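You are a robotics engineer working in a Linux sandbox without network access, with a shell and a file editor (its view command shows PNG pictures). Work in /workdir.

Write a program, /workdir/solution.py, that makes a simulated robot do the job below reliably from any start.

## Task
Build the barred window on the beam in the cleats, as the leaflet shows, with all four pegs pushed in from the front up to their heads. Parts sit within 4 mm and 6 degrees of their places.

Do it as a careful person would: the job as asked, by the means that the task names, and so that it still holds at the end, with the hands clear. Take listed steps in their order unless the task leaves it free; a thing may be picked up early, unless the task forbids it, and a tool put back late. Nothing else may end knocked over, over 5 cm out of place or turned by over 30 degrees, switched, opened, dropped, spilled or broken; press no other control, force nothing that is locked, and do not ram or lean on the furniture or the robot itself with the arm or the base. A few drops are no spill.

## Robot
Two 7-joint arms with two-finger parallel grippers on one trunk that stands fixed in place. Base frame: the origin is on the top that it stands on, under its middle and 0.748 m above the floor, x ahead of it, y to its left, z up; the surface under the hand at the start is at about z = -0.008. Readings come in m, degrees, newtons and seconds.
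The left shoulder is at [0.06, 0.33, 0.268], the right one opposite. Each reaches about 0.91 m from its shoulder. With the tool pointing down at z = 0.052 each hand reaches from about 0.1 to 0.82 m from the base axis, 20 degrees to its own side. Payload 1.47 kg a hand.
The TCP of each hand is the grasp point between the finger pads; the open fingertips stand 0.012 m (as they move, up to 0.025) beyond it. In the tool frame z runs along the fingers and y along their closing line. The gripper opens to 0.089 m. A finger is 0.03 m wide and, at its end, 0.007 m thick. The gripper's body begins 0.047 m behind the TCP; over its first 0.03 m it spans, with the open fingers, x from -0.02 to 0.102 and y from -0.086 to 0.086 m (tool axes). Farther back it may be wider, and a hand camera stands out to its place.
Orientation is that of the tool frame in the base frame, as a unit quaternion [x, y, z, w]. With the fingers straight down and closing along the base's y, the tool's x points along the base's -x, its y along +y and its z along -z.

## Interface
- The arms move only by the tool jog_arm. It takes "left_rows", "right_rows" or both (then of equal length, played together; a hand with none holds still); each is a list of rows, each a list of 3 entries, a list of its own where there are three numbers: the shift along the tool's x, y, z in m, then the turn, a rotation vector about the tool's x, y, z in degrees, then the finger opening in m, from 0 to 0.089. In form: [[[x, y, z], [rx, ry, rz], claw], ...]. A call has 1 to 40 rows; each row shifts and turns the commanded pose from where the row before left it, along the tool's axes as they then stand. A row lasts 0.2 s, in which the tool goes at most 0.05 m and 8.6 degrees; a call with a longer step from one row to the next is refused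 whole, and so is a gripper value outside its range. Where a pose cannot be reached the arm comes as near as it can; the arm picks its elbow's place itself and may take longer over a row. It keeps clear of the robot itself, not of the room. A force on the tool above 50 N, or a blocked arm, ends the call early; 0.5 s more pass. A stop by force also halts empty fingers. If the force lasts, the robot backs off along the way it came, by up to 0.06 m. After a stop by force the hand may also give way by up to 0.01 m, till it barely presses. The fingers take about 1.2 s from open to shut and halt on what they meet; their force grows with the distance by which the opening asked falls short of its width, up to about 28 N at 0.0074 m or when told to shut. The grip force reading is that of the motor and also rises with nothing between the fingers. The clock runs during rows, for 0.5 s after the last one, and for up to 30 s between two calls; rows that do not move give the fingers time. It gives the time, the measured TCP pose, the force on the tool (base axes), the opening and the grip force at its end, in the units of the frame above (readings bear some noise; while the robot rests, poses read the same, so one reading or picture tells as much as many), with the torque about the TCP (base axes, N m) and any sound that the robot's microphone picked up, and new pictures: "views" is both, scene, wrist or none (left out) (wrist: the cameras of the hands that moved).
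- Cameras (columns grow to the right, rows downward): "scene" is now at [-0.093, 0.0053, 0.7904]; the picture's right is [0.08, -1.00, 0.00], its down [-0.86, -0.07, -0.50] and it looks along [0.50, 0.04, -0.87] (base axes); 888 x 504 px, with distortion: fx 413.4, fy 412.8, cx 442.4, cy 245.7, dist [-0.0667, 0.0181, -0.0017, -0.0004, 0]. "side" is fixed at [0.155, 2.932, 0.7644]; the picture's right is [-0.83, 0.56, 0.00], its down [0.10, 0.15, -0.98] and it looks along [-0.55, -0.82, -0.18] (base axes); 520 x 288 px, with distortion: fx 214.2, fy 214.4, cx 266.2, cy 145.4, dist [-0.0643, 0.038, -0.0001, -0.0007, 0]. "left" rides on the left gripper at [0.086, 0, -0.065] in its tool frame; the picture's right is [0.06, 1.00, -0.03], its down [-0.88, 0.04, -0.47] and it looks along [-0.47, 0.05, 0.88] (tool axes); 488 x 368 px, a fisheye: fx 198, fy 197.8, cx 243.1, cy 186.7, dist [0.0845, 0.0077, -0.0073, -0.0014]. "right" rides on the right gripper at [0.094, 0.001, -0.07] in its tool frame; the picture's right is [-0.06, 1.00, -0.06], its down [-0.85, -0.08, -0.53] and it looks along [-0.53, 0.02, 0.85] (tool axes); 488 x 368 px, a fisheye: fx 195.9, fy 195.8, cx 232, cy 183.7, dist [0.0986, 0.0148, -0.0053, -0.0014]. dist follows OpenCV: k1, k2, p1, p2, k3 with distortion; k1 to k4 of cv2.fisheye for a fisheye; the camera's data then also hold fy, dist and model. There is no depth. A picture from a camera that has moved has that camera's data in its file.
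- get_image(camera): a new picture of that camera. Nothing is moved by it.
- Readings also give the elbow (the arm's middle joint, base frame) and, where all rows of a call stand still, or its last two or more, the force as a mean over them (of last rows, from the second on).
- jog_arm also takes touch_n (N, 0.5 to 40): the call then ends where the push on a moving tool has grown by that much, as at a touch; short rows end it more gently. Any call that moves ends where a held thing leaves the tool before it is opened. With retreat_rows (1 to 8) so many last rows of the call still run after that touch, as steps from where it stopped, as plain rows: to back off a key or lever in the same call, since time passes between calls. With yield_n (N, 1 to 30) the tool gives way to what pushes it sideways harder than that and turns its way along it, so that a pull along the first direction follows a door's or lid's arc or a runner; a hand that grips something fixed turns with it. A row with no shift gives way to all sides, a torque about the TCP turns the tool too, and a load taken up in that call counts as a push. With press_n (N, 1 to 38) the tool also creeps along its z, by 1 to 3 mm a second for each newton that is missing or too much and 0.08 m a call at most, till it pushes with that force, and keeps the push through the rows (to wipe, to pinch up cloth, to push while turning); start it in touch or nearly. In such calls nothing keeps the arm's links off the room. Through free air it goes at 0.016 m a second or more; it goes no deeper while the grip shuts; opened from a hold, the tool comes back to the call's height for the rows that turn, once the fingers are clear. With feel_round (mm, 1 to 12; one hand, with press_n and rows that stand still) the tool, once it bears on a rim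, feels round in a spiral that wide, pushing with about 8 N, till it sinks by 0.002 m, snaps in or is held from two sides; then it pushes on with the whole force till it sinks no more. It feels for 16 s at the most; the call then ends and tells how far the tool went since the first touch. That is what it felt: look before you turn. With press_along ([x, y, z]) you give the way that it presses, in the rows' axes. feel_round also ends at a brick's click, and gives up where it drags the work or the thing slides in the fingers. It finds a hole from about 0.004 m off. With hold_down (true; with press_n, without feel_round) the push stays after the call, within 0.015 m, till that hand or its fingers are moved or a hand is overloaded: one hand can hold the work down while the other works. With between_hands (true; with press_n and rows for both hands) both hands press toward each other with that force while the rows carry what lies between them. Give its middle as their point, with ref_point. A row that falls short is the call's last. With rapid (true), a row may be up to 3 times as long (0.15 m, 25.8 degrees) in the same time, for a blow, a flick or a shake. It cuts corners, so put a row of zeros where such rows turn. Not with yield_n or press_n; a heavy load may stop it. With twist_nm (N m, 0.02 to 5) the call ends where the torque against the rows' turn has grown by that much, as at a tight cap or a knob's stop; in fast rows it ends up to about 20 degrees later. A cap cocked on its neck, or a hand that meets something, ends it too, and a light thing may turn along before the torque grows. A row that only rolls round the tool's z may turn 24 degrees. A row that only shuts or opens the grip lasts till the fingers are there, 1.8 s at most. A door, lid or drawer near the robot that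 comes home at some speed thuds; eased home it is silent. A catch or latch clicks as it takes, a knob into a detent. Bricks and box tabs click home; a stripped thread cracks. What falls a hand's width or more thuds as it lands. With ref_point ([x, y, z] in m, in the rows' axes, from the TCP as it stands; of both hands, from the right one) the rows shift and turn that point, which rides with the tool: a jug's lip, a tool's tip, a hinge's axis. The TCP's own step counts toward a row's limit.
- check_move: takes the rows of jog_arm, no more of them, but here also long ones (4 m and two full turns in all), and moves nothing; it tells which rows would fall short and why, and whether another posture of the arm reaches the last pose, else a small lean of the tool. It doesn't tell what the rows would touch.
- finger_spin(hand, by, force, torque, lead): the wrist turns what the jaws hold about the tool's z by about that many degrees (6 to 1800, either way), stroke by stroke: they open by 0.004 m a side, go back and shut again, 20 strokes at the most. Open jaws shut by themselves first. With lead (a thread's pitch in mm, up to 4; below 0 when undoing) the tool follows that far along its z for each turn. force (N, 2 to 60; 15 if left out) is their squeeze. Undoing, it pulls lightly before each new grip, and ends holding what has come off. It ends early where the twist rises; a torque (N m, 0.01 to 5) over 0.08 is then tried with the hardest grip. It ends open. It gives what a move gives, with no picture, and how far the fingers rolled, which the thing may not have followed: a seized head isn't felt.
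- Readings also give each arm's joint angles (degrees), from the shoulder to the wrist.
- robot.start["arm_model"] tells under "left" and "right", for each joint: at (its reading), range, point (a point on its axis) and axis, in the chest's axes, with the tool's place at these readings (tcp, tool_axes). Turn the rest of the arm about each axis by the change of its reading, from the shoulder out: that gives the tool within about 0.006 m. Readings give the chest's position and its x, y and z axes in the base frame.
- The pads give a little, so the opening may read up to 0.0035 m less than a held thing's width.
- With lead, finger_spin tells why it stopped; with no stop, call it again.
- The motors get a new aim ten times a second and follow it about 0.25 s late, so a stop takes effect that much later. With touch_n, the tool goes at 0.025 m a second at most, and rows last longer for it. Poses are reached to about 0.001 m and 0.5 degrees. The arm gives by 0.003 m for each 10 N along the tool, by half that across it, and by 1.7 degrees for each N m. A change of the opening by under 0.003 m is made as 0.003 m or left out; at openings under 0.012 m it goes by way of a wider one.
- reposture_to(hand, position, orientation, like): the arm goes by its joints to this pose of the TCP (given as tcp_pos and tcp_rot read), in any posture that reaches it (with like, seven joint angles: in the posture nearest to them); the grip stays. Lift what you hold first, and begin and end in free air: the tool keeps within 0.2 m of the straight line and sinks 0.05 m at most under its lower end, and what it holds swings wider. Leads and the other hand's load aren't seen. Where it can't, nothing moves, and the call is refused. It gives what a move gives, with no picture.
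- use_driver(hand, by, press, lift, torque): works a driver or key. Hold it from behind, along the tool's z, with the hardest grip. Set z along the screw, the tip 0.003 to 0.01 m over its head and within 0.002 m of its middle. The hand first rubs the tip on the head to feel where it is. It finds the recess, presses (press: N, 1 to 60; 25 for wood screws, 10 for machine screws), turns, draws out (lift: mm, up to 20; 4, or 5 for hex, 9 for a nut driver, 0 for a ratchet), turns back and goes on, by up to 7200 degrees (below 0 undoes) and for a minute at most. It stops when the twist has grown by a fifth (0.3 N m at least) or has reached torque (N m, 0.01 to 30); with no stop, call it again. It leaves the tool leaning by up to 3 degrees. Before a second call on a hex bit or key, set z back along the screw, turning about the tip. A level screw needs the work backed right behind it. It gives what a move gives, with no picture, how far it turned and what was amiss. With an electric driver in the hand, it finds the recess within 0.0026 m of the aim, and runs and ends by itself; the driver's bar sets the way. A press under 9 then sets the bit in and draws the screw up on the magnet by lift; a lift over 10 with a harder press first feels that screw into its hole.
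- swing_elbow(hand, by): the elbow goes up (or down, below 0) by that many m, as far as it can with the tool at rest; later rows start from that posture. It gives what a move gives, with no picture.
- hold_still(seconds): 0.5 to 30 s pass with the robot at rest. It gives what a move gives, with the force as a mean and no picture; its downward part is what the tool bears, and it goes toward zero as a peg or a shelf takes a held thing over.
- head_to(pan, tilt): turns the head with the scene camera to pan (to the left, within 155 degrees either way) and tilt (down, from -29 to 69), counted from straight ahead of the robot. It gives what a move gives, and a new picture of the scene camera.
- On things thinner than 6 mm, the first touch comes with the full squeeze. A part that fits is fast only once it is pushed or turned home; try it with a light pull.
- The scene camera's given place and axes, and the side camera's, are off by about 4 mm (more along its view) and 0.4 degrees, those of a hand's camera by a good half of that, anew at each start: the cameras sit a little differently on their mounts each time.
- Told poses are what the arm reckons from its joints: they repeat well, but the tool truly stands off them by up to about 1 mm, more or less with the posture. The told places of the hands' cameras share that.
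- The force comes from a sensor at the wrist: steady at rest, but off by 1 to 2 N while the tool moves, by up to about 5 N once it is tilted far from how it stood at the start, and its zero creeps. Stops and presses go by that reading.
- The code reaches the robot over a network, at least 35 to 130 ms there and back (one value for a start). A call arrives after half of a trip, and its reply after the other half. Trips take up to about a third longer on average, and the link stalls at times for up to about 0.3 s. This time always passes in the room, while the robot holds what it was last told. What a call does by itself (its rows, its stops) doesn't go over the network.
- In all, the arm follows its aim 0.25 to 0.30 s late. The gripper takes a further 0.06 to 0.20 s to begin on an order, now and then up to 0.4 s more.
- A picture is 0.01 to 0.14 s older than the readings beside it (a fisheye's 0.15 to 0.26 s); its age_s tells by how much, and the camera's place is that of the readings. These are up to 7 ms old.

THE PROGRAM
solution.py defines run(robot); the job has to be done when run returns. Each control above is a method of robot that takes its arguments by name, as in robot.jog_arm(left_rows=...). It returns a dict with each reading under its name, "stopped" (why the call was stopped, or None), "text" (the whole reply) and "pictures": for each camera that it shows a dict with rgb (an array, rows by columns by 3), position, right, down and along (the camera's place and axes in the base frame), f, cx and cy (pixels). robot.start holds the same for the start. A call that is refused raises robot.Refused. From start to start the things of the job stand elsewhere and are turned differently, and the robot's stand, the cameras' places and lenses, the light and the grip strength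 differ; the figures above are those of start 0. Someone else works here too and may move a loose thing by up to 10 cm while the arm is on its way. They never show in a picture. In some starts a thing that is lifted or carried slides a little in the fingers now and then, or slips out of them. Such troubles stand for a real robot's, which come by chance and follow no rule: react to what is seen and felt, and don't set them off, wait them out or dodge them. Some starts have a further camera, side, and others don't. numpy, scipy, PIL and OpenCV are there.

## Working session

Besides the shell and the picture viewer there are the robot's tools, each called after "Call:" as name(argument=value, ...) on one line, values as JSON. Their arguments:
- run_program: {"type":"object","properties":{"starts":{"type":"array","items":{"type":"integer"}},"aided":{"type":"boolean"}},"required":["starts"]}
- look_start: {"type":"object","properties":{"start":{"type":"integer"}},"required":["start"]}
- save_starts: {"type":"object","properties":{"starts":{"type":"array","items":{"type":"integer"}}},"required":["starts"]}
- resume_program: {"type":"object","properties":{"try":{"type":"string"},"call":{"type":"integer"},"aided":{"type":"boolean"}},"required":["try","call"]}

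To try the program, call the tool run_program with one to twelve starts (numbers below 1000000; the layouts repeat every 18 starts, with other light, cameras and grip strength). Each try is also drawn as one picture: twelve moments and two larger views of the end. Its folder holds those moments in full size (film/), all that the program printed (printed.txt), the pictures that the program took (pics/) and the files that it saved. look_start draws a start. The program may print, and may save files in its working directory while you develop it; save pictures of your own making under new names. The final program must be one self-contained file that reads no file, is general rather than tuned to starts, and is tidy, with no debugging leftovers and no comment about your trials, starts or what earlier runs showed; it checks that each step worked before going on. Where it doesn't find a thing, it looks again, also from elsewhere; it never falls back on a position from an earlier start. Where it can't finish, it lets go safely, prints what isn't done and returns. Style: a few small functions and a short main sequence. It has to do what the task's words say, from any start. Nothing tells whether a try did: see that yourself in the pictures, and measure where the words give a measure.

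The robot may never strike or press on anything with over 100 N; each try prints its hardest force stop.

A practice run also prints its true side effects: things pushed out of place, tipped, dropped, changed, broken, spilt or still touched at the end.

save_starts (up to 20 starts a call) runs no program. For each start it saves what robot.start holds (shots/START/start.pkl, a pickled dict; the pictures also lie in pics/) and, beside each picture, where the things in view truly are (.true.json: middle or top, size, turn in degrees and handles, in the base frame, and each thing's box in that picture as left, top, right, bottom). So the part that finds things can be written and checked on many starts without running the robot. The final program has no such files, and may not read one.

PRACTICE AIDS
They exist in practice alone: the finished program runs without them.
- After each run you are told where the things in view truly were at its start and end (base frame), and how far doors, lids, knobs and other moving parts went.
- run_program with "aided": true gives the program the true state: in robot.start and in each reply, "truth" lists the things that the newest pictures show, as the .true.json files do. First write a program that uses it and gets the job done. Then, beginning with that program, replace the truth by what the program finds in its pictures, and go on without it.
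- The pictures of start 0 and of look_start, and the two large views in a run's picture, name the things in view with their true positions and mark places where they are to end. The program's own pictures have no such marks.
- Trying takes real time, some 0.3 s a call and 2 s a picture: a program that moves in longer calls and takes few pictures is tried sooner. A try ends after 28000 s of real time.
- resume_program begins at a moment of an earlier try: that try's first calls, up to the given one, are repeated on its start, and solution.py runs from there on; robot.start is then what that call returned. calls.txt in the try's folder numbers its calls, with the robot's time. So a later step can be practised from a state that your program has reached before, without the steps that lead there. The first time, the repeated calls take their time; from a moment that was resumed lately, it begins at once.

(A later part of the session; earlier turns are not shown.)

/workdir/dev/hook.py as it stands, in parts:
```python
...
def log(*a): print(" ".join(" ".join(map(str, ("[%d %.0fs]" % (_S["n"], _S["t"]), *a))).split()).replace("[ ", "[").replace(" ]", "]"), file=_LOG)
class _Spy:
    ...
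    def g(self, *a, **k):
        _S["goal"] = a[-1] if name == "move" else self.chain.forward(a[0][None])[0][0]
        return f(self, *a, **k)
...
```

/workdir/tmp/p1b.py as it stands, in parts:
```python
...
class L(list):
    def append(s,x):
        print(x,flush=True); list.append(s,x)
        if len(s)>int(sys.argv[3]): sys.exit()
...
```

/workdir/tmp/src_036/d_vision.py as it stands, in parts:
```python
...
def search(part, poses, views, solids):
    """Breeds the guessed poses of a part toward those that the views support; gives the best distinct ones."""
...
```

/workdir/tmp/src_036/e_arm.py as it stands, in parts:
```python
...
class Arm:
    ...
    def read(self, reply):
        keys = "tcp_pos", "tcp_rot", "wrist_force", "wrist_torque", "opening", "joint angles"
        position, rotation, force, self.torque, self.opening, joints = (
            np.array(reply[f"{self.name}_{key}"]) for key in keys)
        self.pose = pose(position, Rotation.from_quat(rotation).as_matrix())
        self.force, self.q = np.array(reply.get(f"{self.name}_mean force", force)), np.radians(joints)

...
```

```bash
cd /workdir && cat src/f_site.py && cat dev/hook.py
```

```text
# ---------------------------------------------------------------- getting about

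UNSURVEYED = box((-0.2, 1), (-1, 1), (-0.1, 0.22))[None]
FOLDED = np.radians(166)  # an elbow bent farther than this leaves the hand little freedom


class Site:
    """What is known of the bench: the bottom beam, the loose parts and those built in."""

    def __init__(self, robot):
        self.arms = [Arm(robot, "left"), Arm(robot, "right")]
        self.beam, self.loose, self.built, self.lost, self.doubted = None, [], [], [], []
        self.leaflet, self.keep_out = leaflet(0, 0.33), UNSURVEYED

    @property
    def frame(self):
        """Maps the kit's nominal measures in the window's frame to the base frame."""
        return self.beam.pose @ np.diag([self.beam.scale] * 3 + [1])

    def at(self, x, y, z):
        return self.beam.pose @ shift(*np.multiply((x, y, z), self.beam.scale))

    def point(self, x, y, z=0.0):
        return self.at(x, y, z)[:3, 3]

    def parts(self, *without):
        """The parts that are not in a hand."""
        without = [None, *without] + [arm.load for arm in self.arms]
        return [part for part in [self.beam] + self.loose + self.built if part not in without]

    def solids(self, *without):
        """Boxes round what things can rest on."""
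        return np.vstack([self.frame @ FURNITURE] + [part.boxes() for part in self.parts(*without)])

    def obstacles(self, *without):
        """Boxes round all that the arms keep clear of."""
        known = [self.solids(*without), self.frame @ self.leaflet] if self.beam else []
        return np.vstack([MAST, self.keep_out, *known])

    def lose(self, part, doubted=False):
        """Notes that a part has to be looked for. A doubted one may never have been where it was believed to be."""
        self.loose.remove(part)
        self.lost.append(part)
        self.doubted += [part] * doubted

    def other(self, arm):
        return self.arms[arm is self.arms[0]]

    def nearer(self, point):
        return self.arms[int(point[1] < 0)]

    def view(self, arm):
        return View(arm.picture(), arm, np.vstack([MAST] + [each.boxes() for each in self.arms]))


class Space:
    """What an arm has to keep clear of: things in the room, the robot's trunk, and the other arm in some postures."""

    def __init__(self, site, arm, things, postures=NO_POSTURES):
        other = site.other(arm)
        self.arm, self.things, self.balls, links = arm, things, other.stem, NO_BOXES
        if len(postures):
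            self.things = np.vstack([things, *(other.chain.forward(postures)[0][:, None] @ other.riding())])
            self.balls = np.vstack([other.stem, *other.balls(postures)])
            links = np.vstack(cubes(other.balls(postures)[:, ELBOW_TO_WRIST]))
        self.boxes = np.vstack([self.things, arm.column, other.column, links])

    def hand_gaps(self, poses, riding):
        return clearance(poses.reshape(-1, 1, 4, 4) @ riding, self.boxes).reshape(poses.shape[:-2])

    def arm_gaps(self, q):
        """The room that there is to spare round the arm in each posture."""
        balls = self.arm.balls(q)
        own = np.min([ball_gaps(balls, self.balls), ball_gaps(balls[:, FOREARM_ON], self.arm.stem),
                      ball_gaps(balls[:, FOREARM_ON], balls[:, SHOULDER])], 0)
        return np.minimum(own - 0.02, clearance(cubes(balls[:, ELBOW_TO_WRIST]), self.things, 0.045) - 0.015)

    def rate(self, goals, hand, margin, *approaches):
        """Two postures for each goal and their costs, infinite where the arm can't reach or isn't clear by the margin.

        The same has to hold at the poses from which the goals are approached.
        """
        chain, postures, costs = self.arm.chain, np.zeros((len(goals), 2, 7)), np.full((len(goals), 2), np.inf)
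        gaps = self.hand_gaps(np.array([goals, *approaches]), hand).min(0)
        if gaps.max(initial=-1) > margin:
            postures[gaps > margin], costs[gaps > margin] = chain.postures(goals[gaps > margin])
        i, j = np.nonzero(np.isfinite(costs))
        if len(i):
            room = self.arm_gaps(postures[i, j])
            for poses in approaches:
                q, miss = chain.solve(postures[i, j], poses[i], 4)
                room = np.where(miss < 0.002, np.minimum(room, self.arm_gaps(q)), -1)
            refusals = (np.abs(postures[i, j, None] - self.arm.refused).max(-1) < 0.2).sum(1)
            cramped = postures[i, j, 2] ** 2 + (np.maximum(0, postures[i, j, 3] - FOLDED) / 0.12) ** 2
            extra = 1.5 * crowding(room) + crowding(gaps[i]) + 2 * refusals + cramped
            costs[i, j] += np.where(room > margin - 0.008, extra, np.inf)
        return postures, costs


def crowding(gaps, ample=0.03):
    """A cost that grows as gaps shrink."""
    return (1 - gaps / ample) ** 2


def raised(arm, ends, postures, height, wander):
    """Poses and postures over the two ends of a way, drawn toward the shoulder where the arm would be stretched.

    With wander they lie a little aside, and toward the back of the hand.
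    """
    rise, back = np.maximum(0, height - ends[:, 2:3, 3]), bool(wander) * RANDOM.uniform(0, 0.5, (2, 1))
    ends = pose(rise * (Z - back * ends[:, :3, 2] * (1, 1, 0)) + RANDOM.normal(0, wander / 2, (2, 3))) @ ends
    for _ in range(4):
        q, miss = arm.chain.solve(postures, ends, 10)
        stretched = (q[:, 3:4] < 0.8) & (rise > 0)
        if not stretched.any():
            break
        ends = pose(0.05 * stretched * unit((arm.chain.shoulder - ends[:, :3, 3]) * (1, 1, 0))) @ ends
    return ends, q, miss.max() < 0.002 and not stretched.any()


def swing_between(space, riding, q, wander):
    """Postures that lead from one to another; with wander, in the freest of many bows."""
    chain, share = space.arm.chain, np.linspace(0, 1, int(np.abs(q[1] - q[0]).max() / 0.4 + 80 * wander) + 2)[:, None]
    bows = RANDOM.normal(0, 8 * wander, (40 if wander else 1, 1, 7)) * (1, 1, 0, 1, 0.5, 1, 1)
    swings = np.clip(q[0] + share * (q[1] - q[0]) + np.sin(np.pi * share) * bows, chain.low + 0.06, chain.high - 0.06)
    postures = swings.reshape(-1, 7)
    gaps = np.minimum(space.hand_gaps(chain.forward(postures)[0], riding), space.arm_gaps(postures))
    return swings[(crowding(gaps).reshape(len(bows), -1).sum(1) + np.abs(bows).sum((1, 2))).argmin()]


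def routes(space, goal, posture, wander):
    """Ways that rise, cross over and come down to the goal with the arm and its load clear, best first.

    They cross in a swing or in a straight line. High above everything they may cross by the joints, to the
    posture given with them.
    """
    arm, riding, found = space.arm, space.arm.riding(), []
    if arm.load and arm.load.kind != "peg":  # a load may sag in the fingers
        riding = np.vstack([riding, pose(-0.02 * goal[2, :3]) @ arm.hold @ arm.load.solids])
    for height in (0, 0.1, 0.18, 0.26, 0.33, 0.38, 0.44, 0.5):
        ends, q, reached = raised(arm, np.array([arm.aim, goal]), np.array([arm.q, posture]), height, wander)
        if not reached:
            continue
        swing = swing_between(space, riding, q, wander)
        crossings = [(swing, None)]
        if len(swing) > 2 and apart(*ends)[1] < 60:
            crossings.append((q, None))
        if carry(ends[:, None] @ riding, CORNERS)[..., 2].min() > 0.285 and not (wander and arm.load):
            crossings.append((np.linspace(*q, len(swing)), q[1]))
        for crossing, by_joints in crossings:
            way = [arm.aim, ends[0], *arm.chain.forward(crossing)[0][1:-1], ends[1], goal]
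            gaps = space.hand_gaps(densify(way, 0.012, 5), riding)
            if gaps.min() < min(0.008, gaps[0], gaps[-1]) - 0.001:
                continue
            trail = arm.chain.follow(arm.q, way) if by_joints is None else np.vstack([arm.q, crossing, posture])
            if trail is not None and (room := space.arm_gaps(trail)).min() > min(-0.01, room[0] - 0.003):
                cost = (1 + 30 * crowding(gaps)).sum() + 100 * crowding(room[1:]).max() + 10 * (by_joints is not None)
                found.append((cost + 150 * np.abs(trail[-1] - posture).max() ** 2, way, by_joints))
    return sorted(found, key=lambda route: route[0])[:1 if wander else 3]


def travel(site, arm, goal, posture, keep_clear=NO_BOXES):
    """Takes the tool through free air to a goal, with the arm in about that posture."""
    if np.allclose(goal, arm.aim):
        return
    space = Space(site, arm, np.vstack([site.obstacles(), keep_clear]), site.other(arm).q[None])
    objection = ""
    for wander in np.linspace(0, 0.1, 16 if arm.load else 7):
        for _, way, by_joints in routes(space, goal, posture, wander):
            if by_joints is not None:
                if arm.objection(way[:2]):
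                    continue
                arm.glide(way[1])
                way = way[-2:] if arm.reposture(by_joints) else way[1:]
            if not (objection := arm.objection(way)):
                return arm.glide(*way[1:], rest=2)
            if by_joints is not None:
                break
        if "with the tool turned" in objection:  # no posture reaches the goal as it is
            break
    log("NOWAY", arm.name, np.degrees(posture).round(), space.arm_gaps(np.array([arm.q, posture])).round(3))
    arm.refused = np.vstack([arm.refused, posture])
    raise NoWay("there is no free way")


def best_few(costs, postures):
    """The indices of a few cheap goals and their postures, each unlike those before it."""
    found = []
    while len(found) < 4 and np.isfinite(costs).any():
        found.append(np.unravel_index(costs.argmin(), costs.shape))
        costs = costs + 3 * np.exp(-((postures - postures[found[-1]])[..., :4] ** 2).sum(-1) / 0.5)
        costs[found[-1]] = np.inf
    return found


def go_to_best(site, arm, goals, penalties, coming, margin=0.015):
    """Takes a hand to a cheap one of many goals, well clear of the other arm now and in its coming postures."""
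    space = Space(site, arm, site.obstacles(), np.vstack([site.other(arm).q, coming]))
    order = np.argsort(penalties - 0.7 * RANDOM.gumbel(size=len(goals)))[:2500]
    order = order[space.hand_gaps(goals[order], arm.riding()) > 0.015]
    for tried in np.array_split(order, len(order) // 800 + 1):
        postures, costs = space.rate(goals[tried], arm.riding(), margin)
        fine = np.isfinite(costs)
        if fine.any():
            elbow_room = ball_gaps(arm.balls(postures[fine])[:, ELBOW], space.balls)
            costs[fine] += 3 * crowding(np.minimum(elbow_room, 0.2), 0.2)
        for i, j in best_few(costs + penalties[tried, None] + 0.12 * np.abs(postures - arm.q).max(-1), postures):
            with suppress(NoWay):
                log("goto", arm.name, "%.1f %.1f" % (costs[i, j], penalties[tried[i]]), len(order), fine.sum())
                return travel(site, arm, goals[tried[i]], postures[i, j])
    raise NoWay("there is no place for the hand")


def aim_camera(site, arm, points, distance, sights, coming=NO_POSTURES):
    """Takes a hand camera to where it sees some points from about that far, along one of the lines of sight."""
    yaw, tilt, aside, factor = RANDOM.uniform((0, -90, -0.8, 0), (360, 45, 0.8, 1), (12000, 4)).T
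    turned, gaze = turn(Z, yaw) @ turn(Y, 180 - tilt), turn(Y, -20)[:3, 2]
    rays = distance * (1 + 1.4 * factor[:, None] ** 2) * carry(turned, unit(gaze + aside[:, None, None] * Y))[:, 0]
    goals = np.vstack([arm.aim[None], pose(points[0] - rays) @ turned @ pose(-arm.mount[:3, 3])])
    rays = points[0] - (goals @ arm.mount)[:, :3, 3]
    screens = np.vstack([MAST, arm.column, site.other(arm).boxes()] + [part.cores() for part in site.parts()])
    penalties = (1.5 * np.abs(np.linalg.norm(rays, axis=1) / distance - 1)
                 + 4 * (1 - unit(rays) @ unit(sights).T).min(1)
                 + ((unit(rays)[:, None] @ goals[:, :3, :3])[:, 0] - gaze) ** 2 @ (6, 2.5, 4))
    penalties[0] -= 0.3
    near = np.linalg.norm(goals[:, :3, 3] - 0.25 * goals[:, :3, 2] - arm.chain.shoulder, axis=1) < 0.71
    for point, local in zip(points, np.swapaxes(carry(inverse(goals[near]), points), 0, 1)):
        behind_hand = hidden(arm.mount[:3, 3], local, arm.riding())
        penalties[near] += 2.5 * (behind_hand | hidden(point, points[0] - rays[near], screens))
    go_to_best(site, arm, goals[near & (penalties < 9)], penalties[near & (penalties < 9)], coming)


def look_at(site, arm, target, distance, *sights):
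    """A list with a view of a point along a line of sight in the window's axes; empty if the arm can't get there."""
    with suppress(NoWay):
        points = target + np.outer((0, 0.012, -0.012), Y)
        aim_camera(site, arm, points, distance, sights @ (site.beam.pose if site.beam else UPRIGHT)[:3, :3].T)
        return [site.view(arm)]
    return []


def stand_aside(site, arm, coming=NO_POSTURES):
    side = np.sign(arm.chain.shoulder[1])
    bearing, reach, yaw = grid(range(-40, 161, 20), (0.3, 0.42, 0.54), range(0, 360, 60)).T
    spots = pose(arm.chain.shoulder) @ turn(Z, side * bearing) @ pose(np.outer(reach, X) + 0.1 * Z)
    goals = spots @ turn(Z, yaw) @ DOWN
    away = np.linalg.norm((goals[:, :3, 3] - site.beam.centre)[:, :2], axis=1)
    go_to_best(site, arm, goals, 6 * np.maximum(0, 0.5 - away) + (bearing > 120), coming, -0.02)


def make_room(site, arm, coming=NO_POSTURES):
    """Takes the other arm aside, clear of this one's coming postures. If this one hems it in, it goes first."""
    try:
        stand_aside(site, site.other(arm), coming)
    except NoWay:
        stand_aside(site, arm)
        stand_aside(site, site.other(arm), coming)


# ================= dev hook (not part of the final program)
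import pickle, time, traceback, sys
np.set_printoptions(precision=4, suppress=True, linewidth=200)
_LOG = open("log.txt", "w", buffering=1)
_S = {"n": 0, "t": 0.0, "site": None, "truth": {}}
def log(*a): print(" ".join(" ".join(map(str, ("[%d %.0fs]" % (_S["n"], _S["t"]), *a))).split()).replace("[ ", "[").replace(" ]", "]"), file=_LOG)
class _Spy:
    def __init__(s, r): s.r = r; s.start = r.start; s.Refused = r.Refused
    def __getattr__(s, name):
        f = getattr(s.r, name)
        def call(**k):
            try: d = f(**k)
            except s.r.Refused as e:
                log("  rep REFUSED", str(e)[:160]); raise
            _S["n"] += 1; _S["t"] = d.get("time_s", _S["t"]); _S["last"] = d
            if _S["t"] - _S.setdefault("tp", _S["t"]) > globals().get("LIMIT", 700): raise RuntimeError("no progress")
            for p in d.get("pictures", {}).values(): p["n"] = _S["n"]
            if d.get("truth"): _S["truth"][_S["n"]] = d["truth"]
            h = "left" if "left_rows" in k or "left" in (k.get("hand"), k.get("camera")) else "right"
            known = ('left_', 'right_', 'time_s', 'chest', 'head pan', 'left joints allow', 'right joints allow', 'truth', 'stops so far')
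            extra = [l[:260] for l in d["text"].split("\n") if not l.startswith(known)]
            opts = {a: (np.round(b, 3).tolist() if isinstance(b, (list, float)) else b) for a, b in k.items() if not a.endswith("rows") and a not in ("hand", "camera", "position", "orientation", "like")}
            if name == "check_move":
                if "fall short" in " ".join(d) or _S["n"] < 5: log("  check", h, extra)
            elif name == "get_image": log("  pic", h)
            else:
                T = pose(d[h + "_tcp_pos"], Rotation.from_quat(d[h + "_tcp_rot"]).as_matrix())
                site = _S["site"]
                W = site.beam.pose if site and site.beam else np.eye(4)
                T = inverse(W) @ T; G = inverse(W) @ _S.get("goal", W)
                extra = [e for e in extra if not e.startswith("stopped in row")]
                log("  " + name[:3], h, len(k.get(h + "_rows", [])), opts or "", "p", (T[:3, 3] * 1000).round(1), "t%.0f" % lean(-T[:3, 2]), "e", ((T - G)[:3, 3] * 1000).round(1), np.degrees(rotvec(T @ inverse(G))).round(1), "F", (np.array(d[h + "_wrist_force"]) @ W[:3, :3]).round(1),
                    "M", (np.array(d[h + "_wrist_torque"]) @ W[:3, :3]).round(2), "w %.1f" % (1000 * d[h + "_opening"]), "q", np.round(d[h + "_joint angles"]).astype(int), (d["stopped"] or "").replace("the force on the tool changed by as much as was asked; the commanded pose now lies on the row's line, as far along as the tool got", "TOUCH"), extra or "")
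            return d
        return call
def _vdump(v): return dict(picture=v.picture, arm=v.arm.name, hands=v.hands, err=v.arm.camera_error)
_Site_init = Site.__init__
def _init(self, robot): _Site_init(self, robot); _S["site"] = self
Site.__init__ = _init
RESUME = globals().get("RESUME")
def _pd(ps): return [(p.kind, p.pose.tolist(), float(p.scale)) for p in ps]
def save(site):
    _S["tp"] = _S["t"]
    st = dict(leaflet=site.leaflet.tolist(), beam=_pd([site.beam]), loose=_pd(site.loose), built=_pd(site.built), err=[a.camera_error.tolist() for a in site.arms], mount=[a.mount.tolist() for a in site.arms],
              model=_S.setdefault("model", site.arms[0].robot.start.get("arm_model")))
    pickle.dump(st, open("state_%04d.pkl" % _S["n"], "wb")); log("SAVED", len(site.built))
def restore(site):
    if not RESUME: return False
    mk = lambda l: [Part(k, np.array(p), s) for k, p, s in l]
    site.beam, site.loose, site.built, site.keep_out = mk(RESUME["beam"])[0], mk(RESUME["loose"]), mk(RESUME["built"]), NO_BOXES
    site.leaflet = np.array(RESUME["leaflet"])
    for a, e, m in zip(site.arms, RESUME["err"], RESUME["mount"]): a.camera_error, a.mount = np.array(e), np.array(m)
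    return True
def logplan(site, p):
    W = inverse(site.beam.pose)
    log("PLAN", p.part.kind, p.arm.name, "cost %.1f" % p.cost, "from", (W @ p.part.pose)[:3, 3].round(3), "to", (W @ p.place.seat)[:3, 3].round(3), "tilts %.0f %.0f" % (lean(-(p.part.pose @ p.take)[:3, 2]), lean(-(p.place.seat @ p.give)[:3, 2])),
        "toolx", (W @ p.place.seat @ p.give)[:3, 0].round(1), np.degrees(p.q_take).round(), np.degrees(p.q_give).round())
def dump(views, parts, tag="v"):
    vs = [dict(_vdump(v), picture=dict(v.picture, rgb=cv2.imencode(".png", v.picture["rgb"])[1])) for v in views]
    site = _S["site"]
    pickle.dump(dict(views=vs, parts=_pd(parts), all=_pd(site.parts()), tools={a.name: (a.pose, a.hold if a.load else None) for a in site.arms}), open("%s_%04d.pkl" % (tag, _S["n"]), "wb"))
def note(site, views, parts, arm, load, trials, supports, drift):
    D = inverse(arm.pose) @ load.pose @ inverse(arm.hold)
    log("sight", load.kind, np.round(trials, 2), np.round(supports[1:], 2), "dhold", (D[:3, 3] * 1000).round(1), np.degrees(rotvec(D)).round(1), "drift", (drift @ site.beam.pose[:3, :3] * 1000).round(1))
    dump(views, parts)
def _wrap(name):
    f = getattr(Arm, name)
    def g(self, *a, **k):
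        _S["goal"] = a[-1] if name == "move" else self.chain.forward(a[0][None])[0][0]
        return f(self, *a, **k)
    setattr(Arm, name, g)
_wrap("move"); _wrap("reposture")
_survey, _persist = survey, persist
def survey(site):
    if not restore(site): _survey(site); save(site)
def persist(site, move, *a):
    if (STEPS.index(a[0]) < len(site.built)) if a else len(site.built) > 7: return
    _persist(site, move, *a); save(site)
_run = run
def run(robot):
    t0 = time.time(); c0 = time.process_time()
    spy = _Spy(robot)
    if RESUME:
        _S["n"] = RESUME["n"]
        spy.start = dict(spy.hold_still(seconds=0.5), arm_model=RESUME["model"], pictures={n: spy.get_image(camera=n)["pictures"][n] for n in ("left", "right")})
    try: _run(spy)
    except Exception: log(traceback.format_exc()); print(traceback.format_exc()[-200:])
    print("built", len(_S["site"].built), "calls %d robot %.0fs real %.0fs cpu %.0fs" % (_S["n"], _S["t"], time.time() - t0, time.process_time() - c0))
    if _S["truth"]: pickle.dump(_S["truth"], open("truth.pkl", "wb"))
```

```bash
cd /workdir && cat dev/m.sh; grep -n "PLAN top beam" runs/036_start109/log.txt runs/036_start116/log.txt | cut -c1-250; dev/m.sh 036_start109 816 900 | cut -c1-170
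```

```text
#!/bin/sh
# m.sh RUN FROM TO : position, force, torque
awk -v a=$2 -v b=$3 '{n=substr($1,2)+0; if(n>=a&&n<=b&&$3=="jog") print}' /workdir/runs/$1*/log.txt | sed -E "s/^\[([0-9]+) [0-9]+s\] jog (.)[a-z]* ([0-9]+).* p (\[[^]]*\]).* F (\[[^]]*\]) M (\[[^]]*\]) w ([0-9.]*).*/\1\2 \4 F\5 M\6/; s/([[ -])0\./\1./g"
runs/036_start109/log.txt:206:[189 272s] PLAN top beam right cost 1.5 from [-0.002 0.098 0.019] to [0.55 0.175 0.011] tilts 0 0 toolx [-0.4 0.9 -0.] [58. 37. -0. 99. -0. 44. -28.] [-6. 11. -1. 143. 0. 26. -33.]
runs/036_start109/log.txt:888:[816 1187s] PLAN top beam right cost 0.6 from [0.549 0.177 0.01] to [-0. 0. 0.202] tilts 0 0 toolx [-1. -0. -0.] [-6. 11. -1. 142. 1. 26. -33.] [66. 14. 0. 101. -0. 65. -25.]
runs/036_start109/log.txt:1127:[1053 1447s] PLAN top beam right cost 0.7 from [0.539 0.135 0.01] to [-0. 0. 0.202] tilts 0 0 toolx [-1. -0. -0.] [-5. 5. -1. 151. 1. 24. -26.] [66. 14. 0. 101. -0. 65. -25.]
runs/036_start109/log.txt:1392:[1313 1714s] PLAN top beam right cost 1.6 from [0.548 0.096 0.01] to [-0. 0. 0.202] tilts 15 15 toolx [1. -0. -0.3] [-7. 6. -1. 144. -2. 45. -4.] [64. 3. 0. 117. 9. 47. 147.]
runs/036_start116/log.txt:217:[202 300s] PLAN top beam right cost 1.4 from [-0.006 0.098 0.02] to [0.533 0.125 0.011] tilts 0 0 toolx [0. 1. -0.] [56. 50. -0. 75. -0. 55. -32.] [2. 7. -1. 147. 0. 26. 3.]
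runs/036_start116/log.txt:806:[750 1172s] PLAN top beam right cost 0.5 from [0.533 0.125 0.011] to [0. 0. 0.207] tilts 0 0 toolx [-1. 0. -0.] [2. 7. -1. 146. 1. 27. 3.] [63. 27. -0. 80. 0. 72. -25.]
818l [-9.7 56. 326.2] F[.7 .6 -1.7] M[-.16 . -.06]
821l [-697.6 -113.7 363.9] F[.5 .4 -1.6] M[-.06 .07 .02]
822r [34.6 -69.5 245.9] F[1.1 .5 -.1] M[-.05 .12 .07]
824r [34.6 -69.7 326.] F[.5 .6 -.3] M[-.05 .05 .02]
827r [549.3 176.6 81.7] F[.9 .4 -.1] M[-.06 .13 -.02]
829r [549.2 177.8 82.3] F[.8 .3 -.] M[-.04 .11 -.02]
830r [549.3 178.1 23.1] F[.8 .5 -.1] M[-.07 .12 -.02]
831r [549.1 177.9 23.2] F[1. .2 -.2] M[.27 .24 -.02]
832r [549.4 177.1 82.9] F[.8 .4 -4.6] M[-.06 .11 -.03]
834r [549. 176.8 375.6] F[1. .7 -4.9] M[-.11 .13 -.02]
837r [.3 -.2 275.1] F[1.1 .5 -4.3] M[-.08 .16 -.03]
839l [-697.5 -113.3 363.9] F[.4 .4 -2.] M[-.05 .05 .02]
842l [-63.7 103.6 372.] F[.5 .6 -1.6] M[-.16 -.06 -.06]
845r [1.6 . 249.7] F[.8 .4 -4.3] M[-.06 .11 -.03]
848r [.6 -.2 249.8] F[.7 .4 -4.1] M[-.06 .1 -.03]
849r [.4 -.4 233.3] F[1.3 .4 -2.8] M[-.13 .24 -.01]
850r [.6 -.3 232.8] F[1.2 -.1 .7] M[-.15 .41 -.02]
851r [.8 . 231.1] F[1.6 -.6 3.8] M[-.15 .4 -.02]
852r [.7 -.1 231.] F[3. -.5 7.5] M[-.18 .33 -.]
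853r [1. -.4 231.] F[1.8 .2 8.7] M[-.16 .29 -.]
854r [1.3 -.4 230.9] F[.9 -.4 10.] M[-.17 .23 -.03]
855r [1.3 -.5 230.9] F[1.9 .1 10.1] M[-.16 .27 -.]
856r [2.4 -. 230.5] F[.1 -.7 5.6] M[-.15 .27 -.05]
857r [4.2 -1.5 230.5] F[-.2 1.2 1.6] M[-.09 .5 -.01]
858r [3. -3. 230.6] F[1. 1.6 1.] M[-.07 .5 -.]
859r [1.7 -2.2 230.6] F[3.4 .6 .5] M[-.15 .37 -.04]
860r [1.4 1.5 231.1] F[1.6 -.5 -6.3] M[-.12 .25 -.03]
861r [4.7 1.3 230.9] F[-.2 -.5 -3.5] M[-.09 .18 -.02]
862r [5.3 -2.5 230.5] F[.2 1.7 -2.2] M[-.07 .26 .03]
863r [2.1 -4.2 230.5] F[2.4 2.2 -.4] M[-.03 .36 -.02]
864r [.6 -1.6 230.9] F[5.7 .1 -.] M[-.22 .18 -.12]
865r [.5 -1.2 230.9] F[6.2 -.1 5.] M[-.25 .07 -.12]
866r [.6 -.1 230.8] F[9.4 -.7 8.6] M[-.28 . -.09]
867r [.6 .4 230.8] F[6.9 -1.1 9.] M[-.27 -.06 -.11]
868r [1.8 -.1 230.2] F[4. -.3 8.4] M[-.14 .08 -.08]
869r [2. -.5 230.2] F[1.1 .6 9.] M[-.05 .04 -.07]
870r [2. . 230.3] F[1.7 .2 -3.6] M[-.06 .43 -.01]
871r [.8 .9 250.5] F[.9 1. -4.5] M[-.15 .12 -.03]
873l [-63.7 103.6 372.] F[.2 .7 -1.4] M[-.16 -.08 -.06]
876l [-697.8 -112.9 364.1] F[.5 .4 -1.9] M[-.06 .06 .]
878r [1.7 .6 273.6] F[1.1 .7 -4.4] M[-.11 .14 -.02]
880l [-697.8 -113.2 364.] F[.5 .6 -2.1] M[-.09 .07 .]
883l [-70.6 91.5 345.9] F[.6 .4 -1.5] M[-.16 -.03 -.07]
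886r [1.1 -.5 249.5] F[.9 .6 -4.4] M[-.1 .12 -.03]
889r [1.1 1.2 249.6] F[.8 .8 -4.6] M[-.12 .1 -.03]
890r [-. .7 233.2] F[1.2 .2 -2.7] M[-.12 .3 -.04]
891r [.4 .3 231.9] F[.9 -.1 -.] M[-.14 .54 -.04]
892r [.2 .1 229.5] F[1.7 -.5 2.2] M[-.15 .44 -.04]
893r [.2 -.1 229.4] F[1.9 -.4 6.6] M[-.17 .3 -.03]
894r [.3 -.4 229.4] F[.8 .2 8.9] M[-.16 .2 -.02]
895r [.3 . 229.4] F[1.3 -.6 10.5] M[-.17 .14 -.03]
896r [.3 -.3 229.4] F[1.6 -. 10.3] M[-.21 .19 -.03]
897r [1.3 -.4 229.] F[1.4 -.3 6.4] M[-.2 .34 -.06]
898r [3.2 -1.2 228.1] F[-.5 1.6 .4] M[-.11 .51 -.04]
899r [3.1 -1. 228.] F[2.4 .8 5.2] M[-.17 .38 -.04]
900r [3.1 -1. 228.] F[1.9 .9 8.1] M[-.19 .29 -.04]
```

```bash
cd /workdir && cat > tmp/tb.py <<'EOF'
import sys,glob,re
for d in sorted(sum([glob.glob(f'/workdir/runs/{r}_*') for r in sys.argv[1:]],[])):
    try: L=open(d+'/log.txt').read().split('\n')
    except: continue
    idx=[i for i,l in enumerate(L) if 'sight top beam' in l]
    if not idx: continue
    i=idx[0]; out=[]; sights=[]
    for l in L[i:]:
        if 'sight top beam' in l: sights.append(re.search(r'sight top beam (\S+).*dhold (\[.*?\]) (\[.*?\])',l).groups())
        if ' jog ' in l and 'touch_n' in l:
            m=re.search(r' p \[(.*?)\].* F \[(.*?)\] M \[(.*?)\]',l); p,F,M=[list(map(float,g.split())) for g in m.groups()]
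            out.append('%.0f/%.0f/%.1f'%(p[2],F[2]-F0[2],M[1]-M0[1]))
        elif ' jog ' in l:
            m=re.search(r' p \[(.*?)\].* F \[(.*?)\] M \[(.*?)\]',l); p,F0,M0=[list(map(float,g.split())) for g in m.groups()]
        if '] out ' in l: out.append(l.split('] ')[1]); break
    print(d.split('/')[-1], sights[-1], ' '.join(out[:9]+out[9:][-1:]))
EOF
python tmp/tb.py 025 026 027 028 029 030 031 032 033 036
```

```text
028_start50 ('0.94', '[-0.2 -0.4 -0.1]', '[0.1 0. -0.]') 216/0/0.0 213/0/0.1 211/0/0.0 208/1/0.1 207/7/0.2 207/10/0.2 207/14/0.3 207/15/0.2 207/10/0.1 out 0.6 of 28 goal 0 15
028_start51 ('0.91', '[-0.4 0.2 -0.4]', '[0.2 -0. -0.1]') 230/2/0.1 230/7/-0.1 230/11/-0.2 230/12/-0.2 230/14/-0.2 230/9/-0.1 230/7/-0.1 230/4/0.0 230/3/0.1 out 0.6 of 28 goal 0 15
028_start56 ('0.91', '[-0.5 0.1 1.1]', '[-0. -0. 0.]') 207/1/0.1 207/6/0.1 207/11/0.0 207/13/-0.0 207/12/-0.1 207/7/-0.0 208/4/-0.1 207/4/0.1 208/5/0.0 out 0.7 of 28 goal 0 15
028_start58 ('0.85', '[0.2 0.2 0.1]', '[-0.4 -0.1 -0.]') 212/2/0.1 212/8/0.2 212/13/0.2 212/14/0.2 212/13/0.2 212/10/0.1 212/4/-0.0 212/4/0.1 213/4/-0.0 out 1.7 of 28 goal 0 15
029_start52 ('0.93', '[-0. -0.2 0.2]', '[0. 0. 0.]') 237/0/-0.0 233/0/-0.0 231/-0/-0.0 227/0/-0.0 225/0/0.0 222/0/0.0 219/0/-0.1 218/6/-0.3 218/12/-0.2 out 1.3 of 29 goal 0 15
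029_start53 ('0.91', '[0. -0.3 1.2]', '[0.1 0. 0.1]') 228/1/0.0 228/7/0.1 228/12/0.1 228/13/0.1 228/13/0.1 228/10/0.1 228/6/0.1 228/2/0.0 228/1/-0.0 out -0.0 of 28 goal 0 15
029_start61 ('0.89', '[-0.3 0.2 0.1]', '[0. 0.1 0.1]') 217/2/0.0 217/6/0.0 217/10/0.1 217/13/0.2 217/14/0.2 217/10/0.1 217/7/-0.0 218/4/-0.1 218/3/-0.1 out 1.2 of 29 goal 0 15
029_start63 ('0.89', '[-0.1 0.5 0.7]', '[-0.2 0. 0.1]') 223/2/0.1 223/5/0.2 223/10/0.2 223/11/0.2 223/14/0.2 223/11/0.1 223/7/-0.0 223/5/0.2 223/3/-0.1 out 0.5 of 30 goal 0 15
029_start68 ('0.9', '[-0. -0.1 0.6]', '[0.1 -0. 0.]') 208/1/-0.1 208/7/-0.1 208/10/-0.2 208/15/-0.2 208/13/-0.2 208/9/-0.1 208/6/-0.1 208/4/-0.0 208/4/-0.0 out 0.6 of 28 goal 0 15
029_start73 ('0.91', '[-0.2 0.2 0.1]', '[-0. 0. -0.]') 238/-1/-0.0 236/0/0.0 233/0/0.1 230/-0/-0.0 226/0/0.0 224/0/0.0 220/-0/-0.0 218/0/0.0 216/0/-0.1 out 1.0 of 29 goal 0 15
029_start76 ('0.95', '[-0.4 -0.2 0.7]', '[0. 0.1 0.]') 209/1/0.1 209/6/0.1 209/13/0.2 209/14/0.2 209/13/0.2 209/8/0.2 210/4/0.0 210/4/0.1 210/5/0.1 out 0.5 of 28 goal 0 15
033_start54 ('0.88', '[-0.4 0.3 -0.1]', '[-0.1 -0. -0.1]') 208/1/0.1 208/7/0.1 208/12/0.2 208/14/0.2 208/13/0.2 208/8/0.1 208/5/-0.0 208/4/0.0 208/4/-0.1 out 1.2 of 28 goal 0 15
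033_start57 ('0.88', '[-0.3 0.1 0.6]', '[-0.3 0.1 0.]') 214/2/-0.0 214/6/0.1 214/11/-0.0 214/14/0.1 214/14/0.1 214/11/0.0 214/5/-0.0 215/3/0.0 216/3/-0.0 out 0.6 of 29 goal 0 15
033_start59 ('0.89', '[0.2 -0.2 0.7]', '[0.1 0.1 0.1]') 213/2/0.1 213/5/0.1 213/10/0.2 213/13/0.3 213/14/0.3 213/10/0.1 213/7/0.1 214/5/0.0 213/8/0.1 out 0.8 of 29 goal 0 15
033_start60 ('0.93', '[0.4 -0.1 -0.]', '[-0. -0.1 0.]') 216/2/0.1 216/6/0.0 216/12/0.1 216/14/0.1 216/15/0.1 216/10/0.1 216/5/0.3 217/3/0.1 217/3/0.1 out 1.0 of 29 goal 0 15
033_start64 ('0.92', '[-0.2 0.1 0.3]', '[-0.1 0. 0.]') 219/1/0.0 219/6/0.2 219/10/0.1 219/13/0.2 219/14/0.2 219/10/0.1 219/6/-0.0 220/3/0.1 220/2/0.0 out 0.3 of 30 goal 0 15
033_start65 ('0.89', '[-0.1 0.1 0.4]', '[0. -0. -0.]') 221/1/0.1 220/6/0.1 220/9/0.2 220/13/0.2 220/13/0.3 220/11/0.1 220/7/-0.0 221/4/-0.1 221/4/-0.1 out 0.2 of 30 goal 0 15
033_start67 ('0.89', '[-0.2 0.1 0.7]', '[-0.1 -0. 0.]') 212/1/-0.1 212/6/-0.1 211/9/-0.0 211/13/0.0 211/14/0.1 211/2/-0.1 out -0.1 of 28 goal 0 15
033_start74 ('0.91', '[-0. 0.1 0.]', '[-0.1 0. 0.]') 227/2/-0.1 227/7/0.0 227/10/0.1 227/12/0.2 227/14/0.2 227/11/0.1 227/7/-0.0 227/4/-0.1 227/4/-0.1 out 18.9 of 28 goal 0 15
033_start79 ('0.93', '[0. -0.1 0.8]', '[0.1 -0.1 0.1]') 216/2/-0.1 216/6/-0.1 216/11/-0.2 216/14/-0.2 216/14/-0.2 216/8/-0.1 217/5/-0.1 216/2/-0.0 216/4/-0.0 out 0.4 of 29 goal 0 15
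033_start80 ('0.9', '[-0.3 0.1 -0.1]', '[0.2 0. 0.1]') 240/2/-0.0 240/6/-0.1 240/10/-0.2 240/12/-0.2 240/13/-0.2 235/5/-0.1 235/9/-0.2 235/12/-0.2 235/13/-0.1 out 1.0 of 30 goal 0 15
033_start84 ('0.89', '[-0.3 -0.2 0.7]', '[0.1 -0. -0.]') 217/2/0.1 217/8/0.1 217/12/0.2 217/12/0.2 217/15/0.2 217/11/0.0 217/6/-0.1 218/4/-0.1 218/4/-0.1 out 0.5 of 29 goal 0 15
033_start91 ('0.88', '[-0.1 0.1 -0.]', '[0.1 0.1 0.]') 219/2/-0.1 219/8/-0.1 219/12/0.1 219/15/0.1 219/14/0.1 219/10/-0.0 220/5/-0.1 220/4/-0.0 220/3/-0.0 out 1.3 of 29 goal 0 15
036_start101 ('0.9', '[0. -0.2 -0.1]', '[0.1 -0. 0.]') 239/1/-0.1 238/4/-0.4 236/6/-0.3 236/10/-0.1 236/13/-0.1 236/14/-0.0 236/15/0.0 236/12/-0.2 236/8/-0.2 out 0.7 of 30 goal 0 15
036_start103 ('0.84', '[-0.3 -0.1 0.3]', '[0.2 0.1 0.]') 212/0/-0.0 211/4/0.0 211/9/-0.0 211/14/-0.2 211/13/-0.1 211/14/-0.1 211/14/-0.1 211/14/-0.1 211/16/-0.2 out 1.1 of 28 goal 0 15
036_start104 ('0.86', '[-0.2 -0.1 0.9]', '[0.3 0.1 -0.1]') 208/1/-0.1 208/6/-0.0 208/10/0.0 208/14/0.1 208/14/0.1 208/2/-0.1 out 0.2 of 28 goal 0 15
036_start105 ('0.92', '[-0.4 0. 1.5]', '[-0.2 0.1 0.]') 215/-0/-0.0 214/2/-0.0 214/-0/-0.0 out -0.1 of 28 goal 0 15
036_start106 ('0.92', '[-0.2 -0.3 0.5]', '[0.1 -0. 0.]') 236/2/-0.2 235/4/-0.5 232/6/-0.4 232/13/-0.3 232/12/-0.3 225/-0/-0.0 222/1/-0.0 220/2/0.2 218/4/0.3 out 0.6 of 29 goal 0 15
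036_start107 ('0.9', '[-0.4 0.3 -0.4]', '[-0. 0.1 0.1]') 228/2/0.1 227/7/0.3 226/9/0.3 226/13/0.2 225/15/0.2 226/14/0.2 226/14/0.2 226/10/0.2 226/5/0.3 out 16.8 of 28 goal 0 15
036_start109 ('0.81', '[-0.5 0.1 -0.1]', '[0.1 0. -0.1]') 233/1/0.1 233/5/0.3 231/8/0.3 231/12/0.2 231/13/0.2 231/14/0.1 231/14/0.2 230/10/0.2 230/6/0.4 out 17.2 of 29 goal 0 15
036_start110 ('0.89', '[0.7 0. 0.1]', '[-0. -0. 0.]') 208/1/-0.2 208/5/-0.1 208/9/0.1 208/13/0.1 208/14/0.1 208/10/0.1 208/6/-0.2 208/4/-0.1 208/5/-0.0 out 0.4 of 28 goal 0 15
036_start112 ('0.94', '[-0.3 0. 0.5]', '[-0. 0. 0.]') 210/0/0.0 210/6/0.1 210/10/0.1 210/13/0.2 210/15/0.2 210/9/0.1 210/4/0.0 210/4/-0.0 210/4/-0.0 out 0.6 of 28 goal 0 15
036_start115 ('0.94', '[-0.6 -0.4 0.5]', '[-0.1 0. 0.]') 216/2/0.2 216/6/0.2 216/10/0.1 216/14/0.0 216/13/0.0 216/10/0.1 216/4/0.1 216/2/0.2 216/2/0.2 out 0.1 of 29 goal 0 15
036_start116 ('0.87', '[-0.5 0.4 -0.5]', '[0.2 0.1 -0.]') 240/2/0.0 240/6/-0.1 240/10/-0.2 240/12/-0.2 240/14/-0.3 240/11/-0.2 240/8/-0.2 240/4/-0.2 240/3/-0.1 out 15.1 of 30 goal 0 15
036_start117 ('0.9', '[-0.5 0.1 0.2]', '[-0. 0. -0.]') 222/2/-0.0 222/7/-0.0 222/13/-0.0 222/15/-0.0 222/14/-0.0 222/8/-0.0 222/5/0.0 222/3/0.0 222/3/0.1 out 1.3 of 30 goal 0 15
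```

```bash
cd /workdir && grep "sight top" runs/036_start109/log.txt runs/036_start116/log.txt | cut -c1-330 | head -12; ls runs/036_start109 | head -5; ls runs/036_start109/v_08* 
```

```text
runs/036_start109/log.txt:[844 1221s] sight top beam 0.85 [] dhold [2. -0.1 -1.5] [0.2 0. 0.] drift [[-0. -0.8 -0.1] [-0.3 1.1 -0.6] [0.8 -0.8 0.7] [-1.5 0.7 -0.9] [-1.2 0.2 -0.3] [-0.6 -0.9 0.] [-1. -0.1 0.2] [-0.6 -1. 0.4]]
runs/036_start109/log.txt:[847 1224s] sight top beam 0.81 [] dhold [-0.5 0.1 -0.1] [0.1 0. -0.1] drift [[0.2 -1.3 -0.2] [-0.1 -0.9 -0.] [-0.5 0.9 -0.5] [-1. 1.4 -0.6] [-0.4 -0.7 -0.] [-1.3 0.1 -0.] [-0.7 1.1 0.] [-0.7 0.2 0.3]]
runs/036_start109/log.txt:[885 1261s] sight top beam 0.78 [] dhold [-0.1 0.6 -0.7] [0.4 2. 0.1] drift [[-0.7 -1.2 0.6] [0.6 0.4 0.3] [-0. -0.2 0.1] [-1.2 0.9 -0.8] [-1.7 1.3 -0.6] [-0.4 0.4 -0.2] [-0.6 0.3 0.] [-0.5 -0.4 0.3]]
runs/036_start109/log.txt:[888 1264s] sight top beam 0.8 [] dhold [-0.2 -0.3 0.] [0.2 0.1 -0.] drift [[-0.6 -1.5 0.5] [1.1 -0.9 1.1] [-1.1 1.5 -1.1] [-0.4 0.5 -0.4] [-0.4 -0.2 -0.1] [-0.3 0.2 -0.1] [-0.7 1.1 -0.1] [-2.1 3. 0.6]]
runs/036_start109/log.txt:[933 1307s] sight top beam 0.69 [] dhold [-0.8 -0.4 12.3] [0.2 1.3 0.1] drift [[-0.9 -3.5 1.1] [0.7 -1.6 0.9] [-0.4 1.9 -0.5] [1.5 -0.3 0.7] [0.5 -1.9 0.3] [-0.4 -0.4 0.1] [-1.1 -2.1 0.6] [-1.3 -2.1 1.]]
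runs/036_start109/log.txt:[937 1311s] sight top beam 0.84 [] dhold [-0.1 0.4 -2.4] [-0.2 0.3 -0.1] drift [[-1.9 -3.1 1.9] [-3. 2.6 -3.5] [0.8 -0.4 0.6] [0.3 -0.1 0.2] [-1.1 -0.4 -0.2] [-2.1 0.4 0.1] [-2. 1.1 0.5] [-2.1 -0.1 1.2]]
runs/036_start109/log.txt:[940 1313s] sight top beam 0.85 [] dhold [-2.1 0.4 0.1] [-0.2 0.5 0.] drift [[-0.8 -2.7 1.] [-0.7 -0.6 -0.7] [-0.5 2.3 -0.6] [-1.3 0.4 -0.6] [-2.7 1.1 -0.7] [-2.3 -0.3 0.2] [-3.1 -0.1 1.] [-4.2 -0.1 2.2]]
runs/036_start109/log.txt:[979 1349s] sight top beam 0.78 [] dhold [1.1 -0.1 2.3] [-0.3 -1.4 -0.] drift [[-1.9 2.3 1.2] [0.3 -1. 0.4] [0.4 1.5 0.1] [2.3 -3.4 1.4] [0.4 -3.5 0.4] [-2.8 -2.2 0.3] [-6. -0.8 1.8] [0.2 2.4 -0.3]]
runs/036_start109/log.txt:[983 1353s] sight top beam 0.75 [] dhold [1.7 -0.2 -1.5] [0.3 -4.1 0.] drift [[-3.5 2.2 2.8] [0. -1.4 0.1] [0.9 1.3 0.5] [0.7 -1.3 0.4] [-2.4 -0.3 -0.5] [-4.2 0.1 0.1] [-4.8 -2.3 1.6] [3.3 1.1 -2.]]
runs/036_start109/log.txt:[987 1356s] sight top beam 0.79 [] dhold [1. -0.8 -1.1] [0.1 -5.3 -0.] drift [[-1.7 1.4 1.3] [-1.1 -0.9 -1.1] [0.8 1.6 0.4] [0.9 -1. 0.5] [-0.9 -0.6 -0.1] [-2.2 -1.7 0.2] [-4.2 -2.1 1.4] [-6.4 -1.5 3.4]]
runs/036_start109/log.txt:[1002 1373s] sight top beam 0.77 [] dhold [2. 1.5 1.4] [0.2 -2.1 -0.1] drift [[-3.5 2.3 2.7] [-2.3 -0.1 -2.6] [0.4 0.5 0.3] [-1.7 -1.2 -0.7] [-2.4 -3.3 -0.] [-3.2 -6.4 1.] [0.2 -4.2 0.5] [1.8 1.3 -1.2]]
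runs/036_start109/log.txt:[1006 1377s] sight top beam 0.81 [] dhold [1.8 -0.4 -1.4] [0.1 -4.6 0.1] drift [[2.7 2.1 -2.8] [-1.6 -1.7 -1.4] [-0.1 0.9 -0.2] [-1.3 -1.9 -0.4] [-3.5 -1.4 -0.6] [-3.9 -4.8 0.8] [0.6 -1.2 0.] [2.5 1.4 -1.6]]
c_0128.pkl
c_0189.pkl
c_0249.pkl
c_0288.pkl
c_0347.pkl
runs/036_start109/v_0844.pkl
runs/036_start109/v_0847.pkl
runs/036_start109/v_0885.pkl
runs/036_start109/v_0888.pkl
```

```bash
cd /workdir && cat dev/show.py | head -40; python dev/show.py 2 2 runs/036_start109/v_0847.pkl runs/036_start109/v_0888.pkl
```

```text
# show.py scale cols dumps...
exec(open('/workdir/dev/lib.py').read())
ims=[]
for f in sys.argv[3:]:
    views,parts,allp,tools=load_dump(f)
    ims+=[overlay(v,parts,float(sys.argv[1])) for v in views]
sheet(ims,int(sys.argv[2]))
```

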